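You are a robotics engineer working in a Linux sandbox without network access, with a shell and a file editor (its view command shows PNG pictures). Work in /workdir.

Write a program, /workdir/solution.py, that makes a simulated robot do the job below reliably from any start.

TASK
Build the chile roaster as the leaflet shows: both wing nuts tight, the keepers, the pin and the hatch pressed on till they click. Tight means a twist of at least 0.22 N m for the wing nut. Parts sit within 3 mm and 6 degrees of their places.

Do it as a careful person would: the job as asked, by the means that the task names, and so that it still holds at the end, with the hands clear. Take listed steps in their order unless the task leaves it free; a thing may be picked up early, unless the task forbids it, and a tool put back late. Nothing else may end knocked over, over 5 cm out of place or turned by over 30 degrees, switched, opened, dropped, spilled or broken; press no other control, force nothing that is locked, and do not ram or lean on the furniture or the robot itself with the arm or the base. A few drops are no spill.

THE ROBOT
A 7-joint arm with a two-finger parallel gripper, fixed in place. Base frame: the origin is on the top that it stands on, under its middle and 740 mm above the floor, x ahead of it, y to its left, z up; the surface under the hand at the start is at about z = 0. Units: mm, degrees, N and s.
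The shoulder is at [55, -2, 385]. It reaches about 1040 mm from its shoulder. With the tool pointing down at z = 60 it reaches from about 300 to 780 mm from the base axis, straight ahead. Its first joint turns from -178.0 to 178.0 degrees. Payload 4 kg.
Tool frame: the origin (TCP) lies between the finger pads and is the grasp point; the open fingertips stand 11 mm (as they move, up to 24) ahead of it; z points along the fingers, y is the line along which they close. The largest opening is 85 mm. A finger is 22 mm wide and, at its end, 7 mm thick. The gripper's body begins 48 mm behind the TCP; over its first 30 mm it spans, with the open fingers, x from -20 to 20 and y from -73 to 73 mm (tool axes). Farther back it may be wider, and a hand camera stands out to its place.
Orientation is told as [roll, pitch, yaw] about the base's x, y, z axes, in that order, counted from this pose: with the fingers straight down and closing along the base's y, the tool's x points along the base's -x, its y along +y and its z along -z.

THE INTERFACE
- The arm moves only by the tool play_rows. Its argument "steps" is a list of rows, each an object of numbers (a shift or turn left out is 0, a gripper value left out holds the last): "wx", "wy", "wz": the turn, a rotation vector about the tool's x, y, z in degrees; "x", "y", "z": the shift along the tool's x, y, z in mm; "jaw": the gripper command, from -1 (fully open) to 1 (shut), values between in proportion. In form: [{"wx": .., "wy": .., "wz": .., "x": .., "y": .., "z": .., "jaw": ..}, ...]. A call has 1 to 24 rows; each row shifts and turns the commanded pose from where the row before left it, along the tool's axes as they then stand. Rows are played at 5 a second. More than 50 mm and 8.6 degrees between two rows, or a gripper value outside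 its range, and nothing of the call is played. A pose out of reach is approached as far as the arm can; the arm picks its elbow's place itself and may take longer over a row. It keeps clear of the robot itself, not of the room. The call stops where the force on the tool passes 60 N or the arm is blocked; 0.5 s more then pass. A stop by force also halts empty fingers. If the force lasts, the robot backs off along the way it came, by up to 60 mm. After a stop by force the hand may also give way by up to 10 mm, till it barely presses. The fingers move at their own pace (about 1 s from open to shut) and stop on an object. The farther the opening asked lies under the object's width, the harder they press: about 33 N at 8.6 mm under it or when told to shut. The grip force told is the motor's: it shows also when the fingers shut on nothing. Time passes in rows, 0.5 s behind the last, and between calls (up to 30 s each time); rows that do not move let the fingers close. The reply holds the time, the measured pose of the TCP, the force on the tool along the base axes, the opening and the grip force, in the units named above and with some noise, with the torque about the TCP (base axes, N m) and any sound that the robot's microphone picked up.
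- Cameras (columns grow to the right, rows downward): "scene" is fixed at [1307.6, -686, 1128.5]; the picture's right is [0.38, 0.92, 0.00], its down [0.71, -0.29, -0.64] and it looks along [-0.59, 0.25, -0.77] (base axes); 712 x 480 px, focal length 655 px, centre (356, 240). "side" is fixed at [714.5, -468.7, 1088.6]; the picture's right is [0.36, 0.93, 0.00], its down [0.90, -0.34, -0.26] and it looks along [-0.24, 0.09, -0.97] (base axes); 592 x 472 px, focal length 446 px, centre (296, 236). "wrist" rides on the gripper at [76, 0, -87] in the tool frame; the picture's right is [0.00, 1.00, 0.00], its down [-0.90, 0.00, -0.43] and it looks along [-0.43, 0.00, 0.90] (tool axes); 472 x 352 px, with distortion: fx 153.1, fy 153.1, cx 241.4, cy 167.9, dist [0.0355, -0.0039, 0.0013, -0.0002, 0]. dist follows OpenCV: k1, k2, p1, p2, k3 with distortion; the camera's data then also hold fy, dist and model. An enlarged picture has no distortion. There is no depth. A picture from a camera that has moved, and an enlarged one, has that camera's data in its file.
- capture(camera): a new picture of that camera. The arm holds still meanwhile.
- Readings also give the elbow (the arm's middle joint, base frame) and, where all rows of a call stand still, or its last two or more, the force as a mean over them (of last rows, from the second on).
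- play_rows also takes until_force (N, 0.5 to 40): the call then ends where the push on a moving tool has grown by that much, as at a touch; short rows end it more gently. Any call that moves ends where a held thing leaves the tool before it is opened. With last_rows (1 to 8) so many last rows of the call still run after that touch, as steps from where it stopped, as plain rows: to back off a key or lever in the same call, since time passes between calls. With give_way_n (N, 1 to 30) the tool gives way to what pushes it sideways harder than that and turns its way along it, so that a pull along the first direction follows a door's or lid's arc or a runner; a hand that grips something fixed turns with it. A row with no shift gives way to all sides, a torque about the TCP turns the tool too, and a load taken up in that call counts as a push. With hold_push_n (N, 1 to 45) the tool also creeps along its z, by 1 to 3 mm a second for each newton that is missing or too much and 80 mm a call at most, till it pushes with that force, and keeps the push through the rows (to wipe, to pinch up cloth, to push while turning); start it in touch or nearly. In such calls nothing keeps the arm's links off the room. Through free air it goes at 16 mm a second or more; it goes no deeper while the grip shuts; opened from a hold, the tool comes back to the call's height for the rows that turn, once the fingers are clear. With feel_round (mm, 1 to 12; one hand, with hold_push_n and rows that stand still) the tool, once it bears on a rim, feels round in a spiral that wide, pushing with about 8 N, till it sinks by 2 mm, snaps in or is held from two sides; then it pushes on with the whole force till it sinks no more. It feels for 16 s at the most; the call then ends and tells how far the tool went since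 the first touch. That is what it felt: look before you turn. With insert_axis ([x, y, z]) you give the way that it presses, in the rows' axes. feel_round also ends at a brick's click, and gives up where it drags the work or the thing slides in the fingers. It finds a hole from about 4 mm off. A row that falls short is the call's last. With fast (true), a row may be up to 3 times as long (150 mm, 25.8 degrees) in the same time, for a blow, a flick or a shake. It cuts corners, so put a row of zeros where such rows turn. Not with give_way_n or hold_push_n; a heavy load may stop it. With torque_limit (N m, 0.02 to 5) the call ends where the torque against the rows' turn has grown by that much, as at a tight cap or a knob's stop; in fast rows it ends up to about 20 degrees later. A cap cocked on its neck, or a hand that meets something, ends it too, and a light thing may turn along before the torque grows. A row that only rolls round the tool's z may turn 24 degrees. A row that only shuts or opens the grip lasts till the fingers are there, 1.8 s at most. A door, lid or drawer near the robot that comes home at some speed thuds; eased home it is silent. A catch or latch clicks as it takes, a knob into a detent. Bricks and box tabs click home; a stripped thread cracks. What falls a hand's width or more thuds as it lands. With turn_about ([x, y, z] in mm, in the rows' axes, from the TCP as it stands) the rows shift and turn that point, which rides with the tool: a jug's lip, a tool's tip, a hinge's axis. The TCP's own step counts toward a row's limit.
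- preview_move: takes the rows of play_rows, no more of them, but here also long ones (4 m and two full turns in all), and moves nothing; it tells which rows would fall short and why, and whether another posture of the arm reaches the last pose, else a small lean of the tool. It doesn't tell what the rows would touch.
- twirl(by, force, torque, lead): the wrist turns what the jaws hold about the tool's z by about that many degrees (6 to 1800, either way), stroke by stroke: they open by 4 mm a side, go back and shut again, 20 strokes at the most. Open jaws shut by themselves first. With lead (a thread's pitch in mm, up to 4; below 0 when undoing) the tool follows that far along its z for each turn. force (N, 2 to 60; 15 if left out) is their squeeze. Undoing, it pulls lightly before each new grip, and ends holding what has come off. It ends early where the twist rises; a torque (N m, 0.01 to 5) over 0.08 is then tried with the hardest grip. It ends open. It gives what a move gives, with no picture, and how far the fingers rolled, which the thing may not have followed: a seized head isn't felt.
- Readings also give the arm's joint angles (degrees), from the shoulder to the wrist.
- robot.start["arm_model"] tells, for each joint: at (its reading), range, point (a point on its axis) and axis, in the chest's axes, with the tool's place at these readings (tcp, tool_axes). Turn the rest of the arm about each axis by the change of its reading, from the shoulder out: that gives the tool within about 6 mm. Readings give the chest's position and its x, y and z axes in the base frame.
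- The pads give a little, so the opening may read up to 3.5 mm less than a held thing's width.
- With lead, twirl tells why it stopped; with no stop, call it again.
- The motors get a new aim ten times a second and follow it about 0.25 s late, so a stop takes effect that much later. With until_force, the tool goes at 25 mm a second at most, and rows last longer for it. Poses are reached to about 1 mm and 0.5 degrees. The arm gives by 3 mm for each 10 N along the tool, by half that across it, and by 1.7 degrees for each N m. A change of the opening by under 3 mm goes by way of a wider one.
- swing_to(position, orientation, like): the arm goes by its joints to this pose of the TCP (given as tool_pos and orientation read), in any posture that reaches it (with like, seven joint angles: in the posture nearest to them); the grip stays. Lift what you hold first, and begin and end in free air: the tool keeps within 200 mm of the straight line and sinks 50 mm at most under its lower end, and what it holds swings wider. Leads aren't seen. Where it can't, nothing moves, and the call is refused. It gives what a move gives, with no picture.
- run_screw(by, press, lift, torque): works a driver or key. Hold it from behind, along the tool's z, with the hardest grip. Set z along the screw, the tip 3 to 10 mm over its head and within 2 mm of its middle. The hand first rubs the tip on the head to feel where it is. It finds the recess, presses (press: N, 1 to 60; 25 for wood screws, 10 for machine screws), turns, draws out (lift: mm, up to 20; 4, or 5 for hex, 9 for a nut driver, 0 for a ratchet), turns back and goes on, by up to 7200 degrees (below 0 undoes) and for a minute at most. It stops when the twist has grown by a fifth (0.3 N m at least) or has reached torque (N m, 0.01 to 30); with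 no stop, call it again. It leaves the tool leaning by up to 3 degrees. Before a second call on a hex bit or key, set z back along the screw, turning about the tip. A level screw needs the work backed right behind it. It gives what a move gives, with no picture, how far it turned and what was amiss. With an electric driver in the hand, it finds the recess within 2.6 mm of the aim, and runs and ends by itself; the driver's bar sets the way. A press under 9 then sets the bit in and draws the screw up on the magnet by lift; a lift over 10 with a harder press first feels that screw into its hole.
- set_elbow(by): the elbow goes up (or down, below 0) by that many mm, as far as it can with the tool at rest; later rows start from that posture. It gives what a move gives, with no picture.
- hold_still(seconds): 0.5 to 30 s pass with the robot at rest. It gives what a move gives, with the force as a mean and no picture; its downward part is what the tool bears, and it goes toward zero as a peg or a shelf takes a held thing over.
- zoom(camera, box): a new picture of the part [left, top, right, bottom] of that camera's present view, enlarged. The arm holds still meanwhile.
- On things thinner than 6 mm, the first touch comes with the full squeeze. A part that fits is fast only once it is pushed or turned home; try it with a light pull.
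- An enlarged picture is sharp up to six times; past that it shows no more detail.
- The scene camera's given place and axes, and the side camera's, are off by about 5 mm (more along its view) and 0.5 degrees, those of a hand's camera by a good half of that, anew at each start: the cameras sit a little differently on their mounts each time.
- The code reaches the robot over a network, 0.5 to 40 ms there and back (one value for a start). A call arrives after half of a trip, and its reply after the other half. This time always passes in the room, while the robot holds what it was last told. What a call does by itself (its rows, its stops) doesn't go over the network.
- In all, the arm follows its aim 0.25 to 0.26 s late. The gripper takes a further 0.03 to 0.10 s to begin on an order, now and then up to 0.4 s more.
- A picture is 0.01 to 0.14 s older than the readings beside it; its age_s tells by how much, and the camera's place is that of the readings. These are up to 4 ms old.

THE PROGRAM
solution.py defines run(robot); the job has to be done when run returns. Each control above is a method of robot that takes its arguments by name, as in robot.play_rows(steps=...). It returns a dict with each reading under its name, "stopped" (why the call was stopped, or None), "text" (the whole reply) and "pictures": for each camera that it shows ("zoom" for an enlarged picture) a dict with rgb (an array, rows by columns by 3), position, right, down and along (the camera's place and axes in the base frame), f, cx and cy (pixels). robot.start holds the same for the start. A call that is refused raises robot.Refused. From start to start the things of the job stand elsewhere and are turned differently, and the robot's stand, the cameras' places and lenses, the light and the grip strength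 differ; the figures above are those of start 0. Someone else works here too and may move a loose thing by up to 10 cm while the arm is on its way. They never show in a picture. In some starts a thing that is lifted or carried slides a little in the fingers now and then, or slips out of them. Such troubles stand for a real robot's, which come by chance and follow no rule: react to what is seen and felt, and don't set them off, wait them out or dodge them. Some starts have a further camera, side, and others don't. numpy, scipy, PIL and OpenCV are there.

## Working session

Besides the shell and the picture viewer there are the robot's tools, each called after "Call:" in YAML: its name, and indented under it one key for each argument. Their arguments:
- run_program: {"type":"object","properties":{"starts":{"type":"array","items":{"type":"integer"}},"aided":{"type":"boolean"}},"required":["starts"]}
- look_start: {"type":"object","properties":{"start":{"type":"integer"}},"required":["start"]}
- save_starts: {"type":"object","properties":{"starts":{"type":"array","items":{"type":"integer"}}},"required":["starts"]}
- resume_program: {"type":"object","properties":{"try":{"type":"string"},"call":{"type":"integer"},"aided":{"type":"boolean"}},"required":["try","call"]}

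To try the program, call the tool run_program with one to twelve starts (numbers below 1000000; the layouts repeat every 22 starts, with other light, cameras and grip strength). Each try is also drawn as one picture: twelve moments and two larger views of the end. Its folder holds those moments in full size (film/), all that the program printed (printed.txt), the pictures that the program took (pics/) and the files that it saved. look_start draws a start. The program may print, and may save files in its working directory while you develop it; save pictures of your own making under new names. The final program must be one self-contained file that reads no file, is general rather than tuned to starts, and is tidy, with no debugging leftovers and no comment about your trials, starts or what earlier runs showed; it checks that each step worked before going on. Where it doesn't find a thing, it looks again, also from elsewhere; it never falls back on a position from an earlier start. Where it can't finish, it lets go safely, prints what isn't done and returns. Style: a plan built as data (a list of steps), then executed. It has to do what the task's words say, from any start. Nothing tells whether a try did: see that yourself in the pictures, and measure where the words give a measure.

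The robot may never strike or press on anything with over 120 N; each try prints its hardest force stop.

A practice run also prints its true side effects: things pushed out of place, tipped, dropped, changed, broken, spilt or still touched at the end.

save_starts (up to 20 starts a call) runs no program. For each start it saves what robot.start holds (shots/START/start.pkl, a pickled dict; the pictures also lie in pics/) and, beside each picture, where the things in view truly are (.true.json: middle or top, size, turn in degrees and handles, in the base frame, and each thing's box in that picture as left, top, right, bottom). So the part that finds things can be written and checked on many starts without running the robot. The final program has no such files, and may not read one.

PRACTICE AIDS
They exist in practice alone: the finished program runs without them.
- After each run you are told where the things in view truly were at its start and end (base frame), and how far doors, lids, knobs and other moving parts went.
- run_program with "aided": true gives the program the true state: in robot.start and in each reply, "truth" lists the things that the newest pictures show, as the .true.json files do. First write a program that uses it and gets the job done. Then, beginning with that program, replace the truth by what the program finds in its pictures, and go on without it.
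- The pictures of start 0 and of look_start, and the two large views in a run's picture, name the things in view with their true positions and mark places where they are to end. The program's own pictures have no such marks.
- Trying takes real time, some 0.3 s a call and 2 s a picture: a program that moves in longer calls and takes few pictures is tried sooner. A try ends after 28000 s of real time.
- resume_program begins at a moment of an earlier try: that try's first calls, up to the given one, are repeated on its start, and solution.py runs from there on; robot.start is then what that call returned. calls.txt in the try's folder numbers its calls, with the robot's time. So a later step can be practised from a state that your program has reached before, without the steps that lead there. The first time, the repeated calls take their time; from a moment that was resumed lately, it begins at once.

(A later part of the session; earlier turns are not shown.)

```bash
cd /workdir; ls; wc -l src/*.py dev/*.py
```

```text
dev
pics
runs
shots
solution.py
src
start0
  209 src/a_geometry.py
  151 src/b_models.py
  169 src/c_vision.py
  115 src/d_arm.py
  137 src/e_cell.py
  116 src/f_grips.py
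  101 src/g_eyes.py
   77 src/h_skills.py
    7 dev/core.py
    2 dev/data0.py
   20 dev/grip.py
   60 dev/hooks.py
    6 dev/leaf.py
   34 dev/lib0.py
   62 dev/measure.py
   57 dev/models_p.py
   17 dev/mont.py
   32 dev/stand.py
   20 dev/t_arm.py
   42 dev/tri.py
    7 dev/truth.py
   11 dev/viz.py
   12 dev/x_nut.py
 1464 total
```

```bash
cd /workdir; cat src/a_geometry.py src/b_models.py
```

```text
import functools
import heapq
import itertools
from dataclasses import dataclass, field

import cv2
import numpy as np
from scipy.spatial import ConvexHull
from scipy.spatial.transform import Rotation

cv2.setNumThreads(1)

# ----------------------------------------------------------------------------
# Frames: a pose is a 4 x 4 matrix; lengths are in mm and angles in degrees.
# ----------------------------------------------------------------------------

X, Y, Z = np.eye(3)


def shift(*p):
    T = np.eye(4)
    T[:3, 3] = np.ravel(p)
    return T


def turn(axis, angle=1.0):
    T = np.eye(4)
    T[:3, :3] = cv2.Rodrigues(np.radians(np.asarray(axis, float) * angle))[0]
    return T


def turn_about(point, axis, angle=1.0):
    return shift(point) @ turn(axis, angle) @ shift(-np.asarray(point, float))


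def inverse(T):
    U = np.eye(4)
    U[:3, :3] = T[:3, :3].T
    U[:3, 3] = -T[:3, :3].T @ T[:3, 3]
    return U


def apply(T, points):
    return np.asarray(points, float) @ T[:3, :3].T + T[:3, 3]


def rotvec(T):
    return Rotation.from_matrix(T[:3, :3]).as_rotvec(degrees=True)


def norm(v):
    return np.linalg.norm(v, axis=-1)


def unit(v):
    return v / np.maximum(norm(v), 1e-9)[..., None]


def angle_between(a, b):
    return np.degrees(np.arccos(np.clip(np.dot(unit(a), unit(b)), -1, 1)))


def wrap(angle):
    return (angle + 180) % 360 - 180


def frame(y, z, origin=(0, 0, 0)):
    """The pose with this z axis and, as nearly as can be, this y axis."""
    T, z = shift(origin), unit(np.asarray(z, float))
    x = unit(np.cross(y, z))
    T[:3, :3] = np.c_[x, np.cross(z, x), z]
    return T


def placed(T, position):
    """The pose T, moved without turning to the given position."""
    return shift(np.asarray(position, float) - T[:3, 3]) @ T


def blend(A, B, t):
    """The pose a share t of the way from A to B."""
    return placed(A @ turn(rotvec(inverse(A) @ B), t), (1 - t) * A[:3, 3] + t * B[:3, 3])


def apart(A, B):
    """The distance and the angle between two poses."""
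    return norm(A[:3, 3] - B[:3, 3]), norm(rotvec(inverse(A) @ B))


# ----------------------------------------------------------------------------
# Shapes: unions of convex pieces, with the edges that a camera can see.
# ----------------------------------------------------------------------------


def box(x, y, z):
    return np.array(list(itertools.product(x, y, z)), float)


def prism(outline, axis, span):
    """A convex outline drawn out along the axis with this index."""
    return np.array([np.insert(np.array(p, float), axis, h) for h in span for p in outline])


def circle(radius, centre=(0, 0), n=16):
    a = (np.arange(n) + 0.5) * 2 * np.pi / n
    return np.c_[np.cos(a), np.sin(a)] * radius + centre


def lathe(profile, axis, centre=(0, 0), n=16):
    """A turned piece from (place along the axis, radius) pairs."""
    return np.vstack([prism(circle(r, centre, n), axis, [h]) for h, r in profile])


def rounded(half_x, half_y, radius):
    ring = circle(radius, n=24)
    return ring + np.sign(ring) * (half_x - radius, half_y - radius)


def mirrored(outline):
    return [(-a, b) for a, b in outline]


class Shape:
    """pieces: (material, corners) pairs; marks: (closed line, normal of its face) pairs."""

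    def __init__(self, pieces, marks=(), step=2.5):
        self.pieces = pieces
        self.corners = np.vstack([corners for _, corners in pieces])
        self.low, self.high = self.corners.min(0), self.corners.max(0)
        self.middle, self.radius = (self.low + self.high) / 2, norm(self.high - self.low) / 2
        self.marks, self.step = marks, step
        self.hulls = [ConvexHull(corners) for _, corners in pieces]
        planes = [np.unique(hull.equations.round(4) + 0.0, axis=0) for hull in self.hulls]
        self.planes = np.vstack(planes).astype(np.float32)
        self.first = np.cumsum([0] + [len(p) for p in planes[:-1]])

    def distance(self, points):
        """A lower bound of each point's distance from the shape, negative inside."""
        height = self.planes[:, :3] @ points.T.astype(np.float32) + self.planes[:, 3:]
        return np.maximum.reduceat(height, self.first).min(0)

    def hides(self, points, eye, slack=0.25):
        """Whether the shape lies between each point and the eye."""
        here = self.planes[:, :3] @ points.T.astype(np.float32) + self.planes[:, 3:] + slack
        there = self.planes[:, :3] @ eye.astype(np.float32)[:, None] + self.planes[:, 3:] + slack
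        t = here / np.where(here == there, 1e-9, here - there)
        enter = np.where(here > 0, np.where(there > 0, 2, t), 0)
        leave = np.where((here <= 0) & (there > 0), t, 1)
        return (np.maximum.reduceat(enter, self.first) < np.minimum.reduceat(leave, self.first)).any(0)

    def edges(self):
        """Samples along all edges: point, direction, both face normals, and whether sharp."""
        lines = []
        for hull in self.hulls:
            sharp_from = 25 if len(hull.points) < 24 else 60
            for face, others in enumerate(hull.neighbors):
                for k, other in enumerate(others):
                    n1, n2 = hull.equations[[face, other], :3]
                    if other > face and n1 @ n2 < 0.9995:
                        a, b = hull.points[np.delete(hull.simplices[face], k)]
                        lines.append((a, b, n1, n2, angle_between(n1, n2) > sharp_from))
        for line, normal in self.marks:
            lines += [(a, b, normal, normal, True) for a, b in zip(line, np.roll(line, 1, 0))]
        a, b, n1, n2, sharp = map(np.array, zip(*lines))
        count = np.maximum(1, norm(b - a) // self.step).astype(int)
        i = np.repeat(np.arange(len(a)), count)
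        t = np.concatenate([(np.arange(n) + 0.5) / n for n in count])[:, None]
        P, D, n1, n2, sharp = a[i] + t * (b - a)[i], unit(b - a)[i], n1[i], n2[i], sharp[i]
        is_mark = (n1 == n2).all(1)
        side = np.cross(D, n1)
        inside = sum(self.distance(P + u * n1 + v * side) < 0 for u, v in circle(0.4, n=12))
        seam = (inside == 6) & (np.sum(n1 * n2, 1) < 0.9) | (inside > 10)
        keep = is_mark | ~seam
        return P[keep], D[keep], n1[keep], n2[keep], sharp[keep]

    def skin(self):
        """Samples over the outer faces: point, normal and material."""
        rng, parts = np.random.default_rng(0), []
        cell = max(self.step, np.sqrt(sum(hull.area for hull in self.hulls) / 900))
        for (material, _), hull in zip(self.pieces, self.hulls):
            corners = hull.points[hull.simplices]
            area = norm(np.cross(corners[:, 1] - corners[:, 0], corners[:, 2] - corners[:, 0]))
            i = rng.choice(len(area), int(hull.area / cell ** 2) + 4, p=area / area.sum())
            P = np.einsum("nk,nkd->nd", rng.dirichlet((1, 1, 1), len(i)), corners[i])
            parts.append((P, hull.equations[i, :3], np.full(len(i), material)))
        P, N, material = (np.concatenate(column) for column in zip(*parts))
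        keep = self.distance(P + 0.3 * N) > 0
        return P[keep], N[keep], material[keep]

    def cloud(self):
        """Points on corners and edges, where a first touch comes."""
        points = np.vstack([self.corners, self.edges[0]])
        return points[np.unique(points // (1.5 * self.step), axis=0, return_index=True)[1]]


def gap(one, pose, other, other_pose, within):
    """The distance between two placed shapes, if it is under within."""
    if norm(apply(pose, one.middle) - apply(other_pose, other.middle)) > one.radius + other.radius + within:
        return within
    least, relative = within, inverse(other_pose) @ pose
    for a, b, T in ((one, other, relative), (other, one, inverse(relative))):
        points = apply(T, a.cloud)
        points = points[((points > b.low - within) & (points < b.high + within)).all(1)]
        if len(points):
            least = min(least, b.distance(points).min())
    return least


# ----------------------------------------------------------------------------
# The parts of the kit, what stands near them, and the robot's own outline.
# ----------------------------------------------------------------------------

PLATE_TOP = 14.0     # upper face of the base
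STUD_X = 126.0       # studs, from the middle of the base
STUD_TOP = 31.5
FOOT_TOP = 19.0      # upper face of an upright's foot on the base
FORK_X = 93.0
FORK_TOP = 126.0
AXLE_Z = 110.0
HUB_X = 105.0        # inner face of the crank's hub on the axle
HOLE_X = 129.2       # the pin's hole in the axle
AXLE_END = 139.0


def flat(outline, height):
    return prism(outline, 2, [height]), Z


def make_base():
    pieces = [("dark", prism(rounded(155, 70, 15), 2, (10.2, PLATE_TOP)))]
    for s in (-1, 1):
        pieces.append(("steel", lathe([(14, 2.9), (30.5, 2.9), (STUD_TOP, 2.1)], 2, (s * STUD_X, 0), 12)))
        pieces.append(("steel", lathe([(14, 2.9), (35.8, 2.9), (38.2, 2.1)], 2, (s * 64, 0), 12)))
        for t in (-1, 1):
            pieces.append(("steel", lathe([(14, 2.4), (19, 2.4), (22.3, 1.6)], 2, (s * 110, t * 30), 12)))
    return Shape(pieces, [flat(rounded(52.1, 18.1, 12.6), PLATE_TOP)], 4)


def make_upright():
    """Origin: under the stud's hole. The foot points along x."""
    plate = (-35.9, -30.1)
    leg = [(45, 4.8), (16.9, 87.3), (0, 87.3), (0, 82.8), (32.9, 4.8)]
    prong = [(16.9, 87.3), (16.9, 112), (8.3, 112), (4.7, 104), (4.7, 87.3)]
    pieces = [box((-35.9, 20), (-45, 45), (0, 4.8)), box(plate, (-35, 35), (4.8, 17.5)), box(plate, (-16.9, 16.9), (74, 92))]
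    pieces += [prism(outline, 0, plate) for outline in (leg, mirrored(leg), prong, mirrored(prong))]
    holes = [flat(circle(r, centre), 4.8) for r, centre in ((3.6, (0, 0)), (3, (-16, 30)), (3, (-16, -30)))]
    return Shape([("red", piece) for piece in pieces], holes)


def make_nut():
    wing = [(6.6, 3), (11.7, 4.1), (17.8, 12), (17.9, 20.5), (16.8, 22), (12, 22), (6.1, 12.3)]
    pieces = [lathe([(0, 7.6), (12.2, 6.4)], 2, n=20)] + [prism(w, 1, (-1.6, 1.6)) for w in (wing, mirrored(wing))]
    bore = [flat(circle(3.4), 12.2), (prism(circle(3.4), 2, [0]), -Z)]
    return Shape([("steel", piece) for piece in pieces], bore, 1.2)


def make_spreader():
    pieces = [box((-74.9, 74.9), (-26.9, 26.9), (13.9, 16))]
    pieces += [box((-74.9, 74.9), (s * 26.9, s * 24.8), (0, 13.9)) for s in (-1, 1)]
    holes = [circle(3.9, (s * 64, 0), 8) for s in (-1, 1)]
    holes += [circle(3, (12 * i, 14 * j), 8) for i in range(-4, 5) for j in (-1, 0, 1)]
    marks = [flat(hole, 16) for hole in holes] + [(prism(hole, 2, [13.9]), -Z) for hole in holes]
    return Shape([("tan", piece) for piece in pieces], marks, 3)


def make_drum():
    """Origin: the middle of the cage. The square end of the axle points along x."""
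    hexagon = [(52.7 * np.cos(a), 52.7 * np.sin(a)) for a in np.radians(np.arange(0, 360, 60))]
    square = np.vstack([box((103, 135), (-4.1, 4.1), (-4.1, 4.1)), box([AXLE_END], (-3, 3), (-3, 3))])
    pieces = [("mesh", prism(hexagon, 0, (-65, 65))), ("steel", square)]
    for s in (-1, 1):
        pieces.append(("steel", lathe([(s * 65, 7.9), (s * 88.7, 7.9)], 0)))
        pieces.append(("steel", lathe([(s * 88.7, 3.9), (s * 103.5, 3.9)], 0)))
    opening = [(-52.4, -19.1), (52.4, -19.1), (52.4, 19.1), (-52.4, 19.1)]
    return Shape(pieces, [flat(opening, 45.7), flat(circle(2.2, (HOLE_X, 0), 12), 4.1)], 3)


def make_crank():
    """Origin: the hub's inner face. The handle points along x and the arm hangs along -z."""
    bore = [(-5, -5), (5, -5), (5, 5), (-5, 5)]
    handle = [(14.8, 5.8), (22.2, 9.2), (59.2, 9.2), (64, 8.3), (65.5, 6.3)]
    return Shape([("dark", lathe([(0, 10.1), (1, 11.1), (14, 11.1), (15, 10.1)], 0, n=20)),
                  ("dark", box((9.9, 14.8), (-6.8, 6.8), (-56.7, -8))),
                  ("wood", lathe(handle, 0, (0, -50), 20))],
                 [(prism(bore, 0, [0]), -X), (prism(bore, 0, [15]), X)], 2)


def make_pin():
    """Origin: the tip. The head is up."""
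    return Shape([("steel", lathe([(0, 1.1), (1.5, 1.7), (14, 1.7)], 2, n=12)),
                  ("gold", lathe([(14, 4.8), (15, 4.8), (17, 3.4)], 2)),
                  ("gold", lathe([(17, 3.4), (22.5, 3.4)], 2)),
                  ("gold", lathe([(22.5, 3.4), (26.2, 6.9), (35.7, 6.9), (37.2, 6)], 2, n=20))], step=1.2)


def make_hatch():
    return Shape([("steel", box((-57.9, 57.9), (-23.7, 23.7), (6.8, 8.3))),
                  ("steel", box((-51, 51), (-18, 18), (0, 6.8))),
                  ("dark", lathe([(8.3, 4.9), (14, 4.9)], 2)),
                  ("wood", lathe([(14, 7), (16.2, 10), (28.2, 10), (30.1, 8.5)], 2, n=20))])


def make_holder():
    pieces = [box((-35, 35), (-45, 45), (0, 11)), box((-34.7, -21.2), (8.2, 31.8), (11, 92)),
              lathe([(-21.2, 4.2), (13.8, 4.2)], 0, (20, 80)), box((6.2, 23.8), (-38.9, -21.2), (11, 28)),
              box((22.5, 34.9), (8.4, 31.6), (11, 19.3))]
    return Shape([("wood", piece) for piece in pieces], [flat(circle(2.2, (15, -30), 12), 28)])


def make_leaflet():
    """Origin: the middle of the lower edge. The printed side faces -y."""
    lean = shift(0, 0, 2) @ turn(X, 60)
    panels = [(-200 + 101 * i, 8 + 87.5 * j) for i in range(4) for j in (1, 2)] + [(-200, 8)]
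    frames = [[(x, y), (x + 101, y), (x + 101, y + 87.5), (x, y + 87.5)] for x, y in panels]
    frames.append([(-99, 8), (204, 8), (204, 95.5), (-99, 95.5)])
    marks = [(apply(lean, prism(np.array(frame) - (2, 0), 2, [0])), lean[:3, 2]) for frame in frames]
    return Shape([("paper", apply(lean, box((-210, 210), (0, 300), (-3, 0))))], marks, 8)


def tip_reach(width):
    """How far the fingertips stand ahead of the TCP at this opening."""
    return -33.3 + np.sqrt(57.4 ** 2 - (width / 2 - 5.7) ** 2)


@functools.lru_cache(64)
def make_hand(width, whole=True):
    """The gripper in the tool frame at this opening; whole adds the wrist and the cameras."""
    y, z = width / 2, tip_reach(width)
    swing = np.arctan2(36.8, 44.0) - np.arctan2(y - 5.7, z + 33.3) - 0.12
    knuckle = (30.6 + 31.7 * np.cos(swing), -83.5 + 31.7 * np.sin(swing))
    inner, outer = (y + 7.5, z - 44.5), (y + 25.5, z - 51)

    def link(a, b, half):
        return np.vstack([circle(6.3, a, 8), circle(6.3, b, 8)]), half

    finger = [([(y, z), (y + 7, z), (y + 7, z - 37.5), (y, z - 37.5)], 11),
              ([(y + 7, z - 4), (y + 12, z - 7), (y + 14.5, z - 39), (y + 7, z - 39)], 7.5),
              link(inner, outer, 13.5), link((13.2, -77.5), inner, 19.5),
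              link(knuckle, outer, 13.5), link((30.6, -83.5), knuckle, 10)]
    pieces = [prism(side, 0, (-half, half)) for outline, half in finger for side in (outline, mirrored(outline))]
    pieces.append(prism([(20, -63), (44, -86), (38, -104), *mirrored([(20, -63), (44, -86), (38, -104)])], 0, (-20, 20)))
    if whole:
        pieces += [lathe([(-100, 38), (-140, 39), (-310, 44)], 2, n=12), box((62, 96), (-14, 14), (-114, -81)),
                   box((30, 74), (-46, 46), (-190, -140)), box((-53, -30), (-15, 15), (-124, -83))]
    return Shape([("dark", piece) for piece in pieces], step=4)


SHAPES = {
    "base": make_base(), "upright": make_upright(), "nut": make_nut(), "spreader": make_spreader(),
    "drum": make_drum(), "keeper": Shape([("gold", box((-7.6, 7.6), (-21.7, 21.7), (0, 17)))], step=1.5),
    "crank": make_crank(), "pin": make_pin(), "hatch": make_hatch(), "holder": make_holder(),
    "leaflet": make_leaflet(),
    "stand": Shape([("dark", box((-86, 123), (-131, 210), (70, 101))), ("steel", lathe([(0, 105), (70, 105)], 2)),
                    ("dark", lathe([(101, 44), (120, 44)], 2, (-53, 170))),
                    ("dark", lathe([(120, 26), (900, 26)], 2, (-53, 170))),
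                    ("steel", lathe([(101, 48), (430, 48)], 2, (60, 0)))], step=8),
}
```

```bash
cd /workdir; cat src/c_vision.py src/d_arm.py
```

```text
# ----------------------------------------------------------------------------
# Fitting shapes to pictures by their edges.
# ----------------------------------------------------------------------------


@dataclass
class Camera:
    """A camera's name and the correction of its given pose, in its own axes."""
    name: str
    doubt: tuple
    fix: np.ndarray = field(default_factory=lambda: np.eye(4))


class View:
    """One undistorted picture, with the things that may hide others in it."""

    def __init__(self, picture, camera, blockers=()):
        self.rgb = np.ascontiguousarray(picture["rgb"], np.uint8)
        self.given = shift(picture["position"])
        axes = np.array([picture[key] for key in ("right", "down", "along")]).T
        self.given[:3, :3] = Rotation.from_matrix(axes).as_matrix()
        self.f, self.centre = picture["f"], np.array([picture["cx"], picture["cy"]]) - 0.5
        self.size = np.array(self.rgb.shape[1::-1])
        self.camera, self.blockers = camera, list(blockers)

    @property
    def pose(self):
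        return self.given @ self.camera.fix

    def project(self, points):
        """Pixels and depths of points."""
        P = apply(inverse(self.pose), points)
        depth = np.maximum(P[..., 2], 1.0)
        return P[..., :2] / depth[..., None] * self.f + self.centre, depth

    def lift(self, pixels, height):
        """The points at this height that the pixels show."""
        pose = self.pose
        xy = (np.asarray(pixels, float) - self.centre) / self.f
        ray = xy @ pose[:3, :2].T + pose[:3, 2]
        return pose[:3, 3] + ray * ((height - pose[2, 3]) / np.minimum(ray[..., 2:], -0.05))

    def contains(self, pixels, margin=3):
        return ((pixels >= margin) & (pixels < self.size - margin)).all(-1)

    def unblocked(self, points, others=()):
        """Which points nothing hides; others are further (shape, pose) pairs."""
        eye, free = self.pose[:3, 3], np.ones(len(points), bool)
        ray = unit(points - eye)
        for shape, pose in [*self.blockers, *others]:
            near = free & (norm(np.cross(ray, apply(pose, shape.middle) - eye)) < shape.radius)
            if near.any():
                back = inverse(pose)
                free[near] = ~shape.hides(apply(back, points[near]), apply(back, eye))
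        return free

    def outline(self, shape, pose, others=(), most=450):
        """The shape's visible edge samples: points and directions in its own frame."""
        P, D, n1, n2, sharp = shape.edges
        eye = apply(inverse(pose), self.pose[:3, 3])
        front1, front2 = np.sum((eye - P) * n1, 1) > 0, np.sum((eye - P) * n2, 1) > 0
        i = np.flatnonzero((front1 != front2) | (sharp & front1))
        i = i[self.contains(self.project(apply(pose, P[i]))[0])]
        i = i[norm(np.cross(D[i], unit(P[i] - eye))) > 0.25]
        if len(i) > most:
            i = i[np.linspace(0, len(i) - 1, most).astype(int)]
        i = i[self.unblocked(apply(pose, P[i]), [(shape, pose), *others])]
        return P[i], D[i], front1[i] != front2[i]

    def normals(self, points, directions):
        """Pixels and depths of edge samples, with their unit normals in the picture."""
        pixels, depth = self.project(points)
        along = unit(self.project(points + 0.1 * directions)[0] - pixels)
        return pixels, depth, np.c_[-along[:, 1], along[:, 0]]

    def steps(self, pixels, normals, reach, keep=5):
        """Offsets and strengths of the clearest changes of colour along each normal."""
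        stride = max(1.0, reach / 24)
        offsets = np.arange(-int(reach / stride) - 2, int(reach / stride) + 3) * stride
        image = cv2.GaussianBlur(np.sqrt(self.rgb.astype(np.float32) + 12), (0, 0), 0.6 * stride)
        line = 0
        for side in (-2.0, -1.0, 0.0, 1.0, 2.0):
            start = pixels + side * np.c_[normals[:, 1], -normals[:, 0]]
            grid = (start[:, None] + offsets[:, None] * normals[:, None]).astype(np.float32)
            line = line + cv2.remap(image, grid, None, cv2.INTER_LINEAR, borderMode=cv2.BORDER_REPLICATE) / 5
        slope = norm(line[:, 2:] - line[:, :-2])
        before, here, after = slope[:, :-2], slope[:, 1:-1], slope[:, 2:]
        strength = np.where((here > before) & (here >= after), here - 0.7 * np.median(slope, 1)[:, None], 0)
        place = offsets[2:-2] + stride * (after - before) / np.maximum(4 * here - 2 * before - 2 * after, 1e-6)
        best = np.argsort(-strength, 1)[:, :keep]
        return np.take_along_axis(place, best, 1), np.maximum(np.take_along_axis(strength, best, 1), 0)


@dataclass(eq=False)
class Body:
    """A shape at a pose. doubt: how far it may be off, as turns and shifts in the given axes."""
    shape: Shape
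    pose: np.ndarray
    doubt: tuple = (0.01, 0.01, 10, 10, 10, 0.01)
    axes: np.ndarray = field(default_factory=lambda: np.eye(3))
    support: float = 0.0
    samples: int = 0


def match(view, body, others, reach):
    """Pairs the body's visible edge samples with candidate edges in the picture."""
    P, D, rim = view.outline(body.shape, body.pose, others)
    if len(P) < 6:
        return None
    pixels, depth, normals = view.normals(apply(body.pose, P), D @ body.pose[:3, :3].T)
    offsets, strength = view.steps(pixels, normals, max(4.0, reach * view.f / depth.mean()))
    trust = strength ** 2 / (strength ** 2 + 0.35 ** 2) * (0.4 + 0.6 * strength / (strength.max(1)[:, None] + 1e-6))
    return P, normals, np.sum(pixels * normals, 1)[:, None] + offsets, trust * np.where(rim, 1, 0.6)[:, None]


def residuals(view, body, matched, spread):
    """Each sample's miss of its edge in mm, its weight, and how the miss grows as the point moves."""
    P, normals, targets, trust = matched
    points, pose = apply(body.pose, P), view.pose
    pixels, depth = view.project(points)
    scale = depth / view.f
    misses = (np.sum(pixels * normals, 1)[:, None] - targets) * scale[:, None]
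    width = np.hypot(spread, 0.7 * scale)
    odds = trust * np.exp(-0.5 * (misses / width[:, None]) ** 2)
    total = odds.sum(1)
    miss = (odds * misses).sum(1) / (total + 1e-9)
    weight = total / (total + 0.25) / width ** 2
    slant = np.sum((pixels - view.centre) * normals, 1) / view.f
    return points, miss, weight, np.c_[normals, -slant] @ pose[:3, :3].T, width


def fit(bodies, views, others=(), cameras=(), reach=6.0):
    """Moves the bodies, and corrects the cameras, until the edges lie on those in the views."""
    unknowns = [*bodies, *cameras]
    prior = 1 / np.concatenate([np.array(u.doubt, float) for u in unknowns]) ** 2
    moved = np.zeros(len(prior))
    stages = [r for r in (reach, reach / 2, reach / 4) if r > 1.6] + [1.2, 0.8]
    for stage in stages:
        pairs = [(view, b, match(view, body, [(o.shape, o.pose) for o in bodies if o is not body] + list(others), stage))
                 for view in views for b, body in enumerate(bodies)]
        pairs = [pair for pair in pairs if pair[2] is not None]
        for spread in np.array([0.55, 0.5, 0.42, 0.35, 0.3, 0.25]) * stage:
            H, g = np.diag(prior), prior * moved
            for view, b, matched in pairs:
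                body = bodies[b]
                points, miss, weight, grow, _ = residuals(view, body, matched, spread)
                J = np.zeros((len(miss), len(prior)))
                lever = np.radians(np.cross(points - apply(body.pose, body.shape.middle), grow))
                J[:, 6 * b:6 * b + 6] = np.c_[lever @ body.axes, grow @ body.axes]
                for c, camera in enumerate(cameras, len(bodies)):
                    if camera is view.camera:
                        pose = view.pose
                        lever = np.radians(np.cross(points - pose[:3, 3], grow))
                        J[:, 6 * c:6 * c + 6] = -np.c_[lever @ pose[:3, :3], grow @ pose[:3, :3]]
                weight = weight * min(1, 40 / len(miss)) ** 0.5
                H, g = H + J.T @ (J * weight[:, None]), g + J.T @ (miss * weight)
            step = -np.linalg.solve(H, g)
            moved += step
            for body, (w, v) in zip(bodies, step.reshape(-1, 2, 3)):
                middle = apply(body.pose, body.shape.middle)
                body.pose = shift(body.axes @ v) @ turn_about(middle, body.axes @ w) @ body.pose
            for camera, (w, v) in zip(cameras, step.reshape(-1, 2, 3)[len(bodies):]):
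                camera.fix = camera.fix @ shift(v) @ turn(w)
    for b, body in enumerate(bodies):
        hits = [residuals(view, body, matched, 0.35) for view, k, matched in pairs if k == b]
        hits = np.concatenate([weight * width ** 2 for _, _, weight, _, width in hits] or [np.zeros(0)])
        body.samples, body.support = len(hits), float(np.mean(hits > 0.35)) if len(hits) else 0.0


# ----------------------------------------------------------------------------
# The arm: its postures, and the robot's controls told in poses.
# ----------------------------------------------------------------------------

SHOULDER = np.array([60.0, 0.0, 385.0])
UPPER_ARM, FOREARM, WRIST = 420.8, 314.4, 309.5
DOWN = np.diag([-1.0, 1.0, -1.0, 1.0])
LINKS = [Shape([("steel", lathe([(start, 52), (length + 40, 52)], 2, n=8))], step=20)
         for start, length in ((0, UPPER_ARM), (-40, FOREARM))]
MAST_AZIMUTH = 84    # the upper arm keeps to this side of the mast on the stand


class Setback(Exception):
    """Something didn't go as planned; the step may be tried again."""


def link_poses(q):
    """The poses of the upper arm, the forearm and the tool at these joint angles."""
    upper = shift(SHOULDER) @ turn(Z, q[0]) @ turn(Y, q[1])
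    fore = upper @ shift(0, 0, UPPER_ARM) @ turn(Z, -q[2]) @ turn(Y, q[3])
    wrist = fore @ shift(0, 0, FOREARM) @ turn(Z, -q[4]) @ turn(Y, q[5])
    return upper, fore, wrist @ turn(Z, 180 - q[6]) @ shift(0, 0, WRIST)


def posture(tool):
    """Joint angles that reach this pose with the elbow as high as the mast allows, or None."""
    reach = apply(tool, (0, 0, -WRIST)) - SHOULDER
    span, line = norm(reach), unit(reach)
    if not 255 < span < 724 or norm(reach[:2]) < 200:
        return None
    along = (UPPER_ARM ** 2 - FOREARM ** 2 + span ** 2) / (2 * span)
    up = np.sqrt(UPPER_ARM ** 2 - along ** 2) * unit(Z - line * line[2])
    for swivel in range(0, 61, 6):
        elbow = along * line + apply(turn(line, swivel), up)
        q1, q2 = np.degrees(np.arctan2(elbow[1], elbow[0])), angle_between(elbow, Z)
        if q1 < MAST_AZIMUTH:
            break
    else:
        return None
    upper = turn(Z, q1) @ turn(Y, q2)
    fore = (reach - elbow) @ upper[:3, :3]
    q3, q4 = np.degrees(np.arctan2(-fore[1], fore[0])), angle_between(fore, Z)
    M = inverse(upper @ turn(Z, -q3) @ turn(Y, q4)) @ tool
    q5, q6 = -np.degrees(np.arctan2(M[1, 2], M[0, 2])), angle_between(M[:3, 2], Z)
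    q7 = -np.degrees(np.arctan2(-M[2, 1], M[2, 0]))
    if abs(q5) > 110:
        q5, q6, q7 = wrap(q5 + 180), -q6, wrap(q7 + 180)
    return np.array([q1, q2, q3, q4, q5, q6, q7]) if abs(q6) < 112 and abs(q7) < 166 else None


class Arm:
    """pose is the measured pose of the tool and aim the commanded one."""

    def __init__(self, robot):
        self.robot = robot
        self.take(robot.start)

    def take(self, reply, aim=None):
        self.reply, self.stopped = reply, reply["stopped"]
        self.pose = shift(reply["tool_pos"])
        self.pose[:3, :3] = Rotation.from_euler("xyz", reply["orientation"], degrees=True).as_matrix() @ DOWN[:3, :3]
        self.aim = self.pose if aim is None or self.stopped else aim
        self.joints, self.width = np.array(reply["joint angles"]), reply["width"]
        self.force = np.array(reply.get("mean force", reply["ft_force"]))
        self.torque = np.array(reply["wrist_torque"])

    def follow(self, poses, rest=0, **options):
        """Plays one row to each pose; returns whether the last one was reached unstopped."""
        poses = list(poses) + [poses[-1]] * rest
        for first in range(0, len(poses), 24):
            batch, rows = poses[first:first + 24], []
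            for before, after in zip([self.aim, *batch], batch):
                step = inverse(before) @ after
                rows.append(dict(zip(("x", "y", "z", "wx", "wy", "wz"), np.r_[step[:3, 3], rotvec(step)].round(4).tolist())))
            self.take(self.robot.play_rows(steps=rows, **options), batch[-1])
            if self.stopped:
                return False
        return True

    def line(self, goal, stride=35.0, rest=0, **options):
        distance, angle = apart(self.aim, goal)
        count = int(max(distance / stride, angle / 7.0)) + 1
        return self.follow([blend(self.aim, goal, (i + 1) / count) for i in range(count)], rest, **options)

    def move(self, goal, stride=35.0, rest=0, **options):
        """A straight move that is expected to meet nothing."""
        if not self.line(goal, stride, rest, **options):
            raise Setback(f"a move was stopped ({self.stopped})")

    def swing(self, goal, like):
        orientation = Rotation.from_matrix((goal @ DOWN)[:3, :3]).as_euler("xyz", degrees=True)
        try:
            self.take(self.robot.swing_to(position=goal[:3, 3].tolist(), orientation=orientation.tolist(),
                                          like=like.tolist()), goal)
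        except self.robot.Refused:
            return False
        if self.stopped:
            raise Setback(f"a swing was stopped ({self.stopped})")
        return True

    def open(self, width):
        self.take(self.robot.play_rows(steps=[{"jaw": float(np.clip(1 - width / 42.5, -1, 1))}]), self.aim)

    def shut(self):
        self.open(0)

    def press(self, way, force, rows=5, **options):
        """Pushes along way with this force."""
        axis = (way @ self.aim[:3, :3]).tolist()
        self.take(self.robot.play_rows(steps=[{"z": 0}] * rows, hold_push_n=force, insert_axis=axis, **options))

    def links(self):
        return list(zip(LINKS, link_poses(self.joints)))
```

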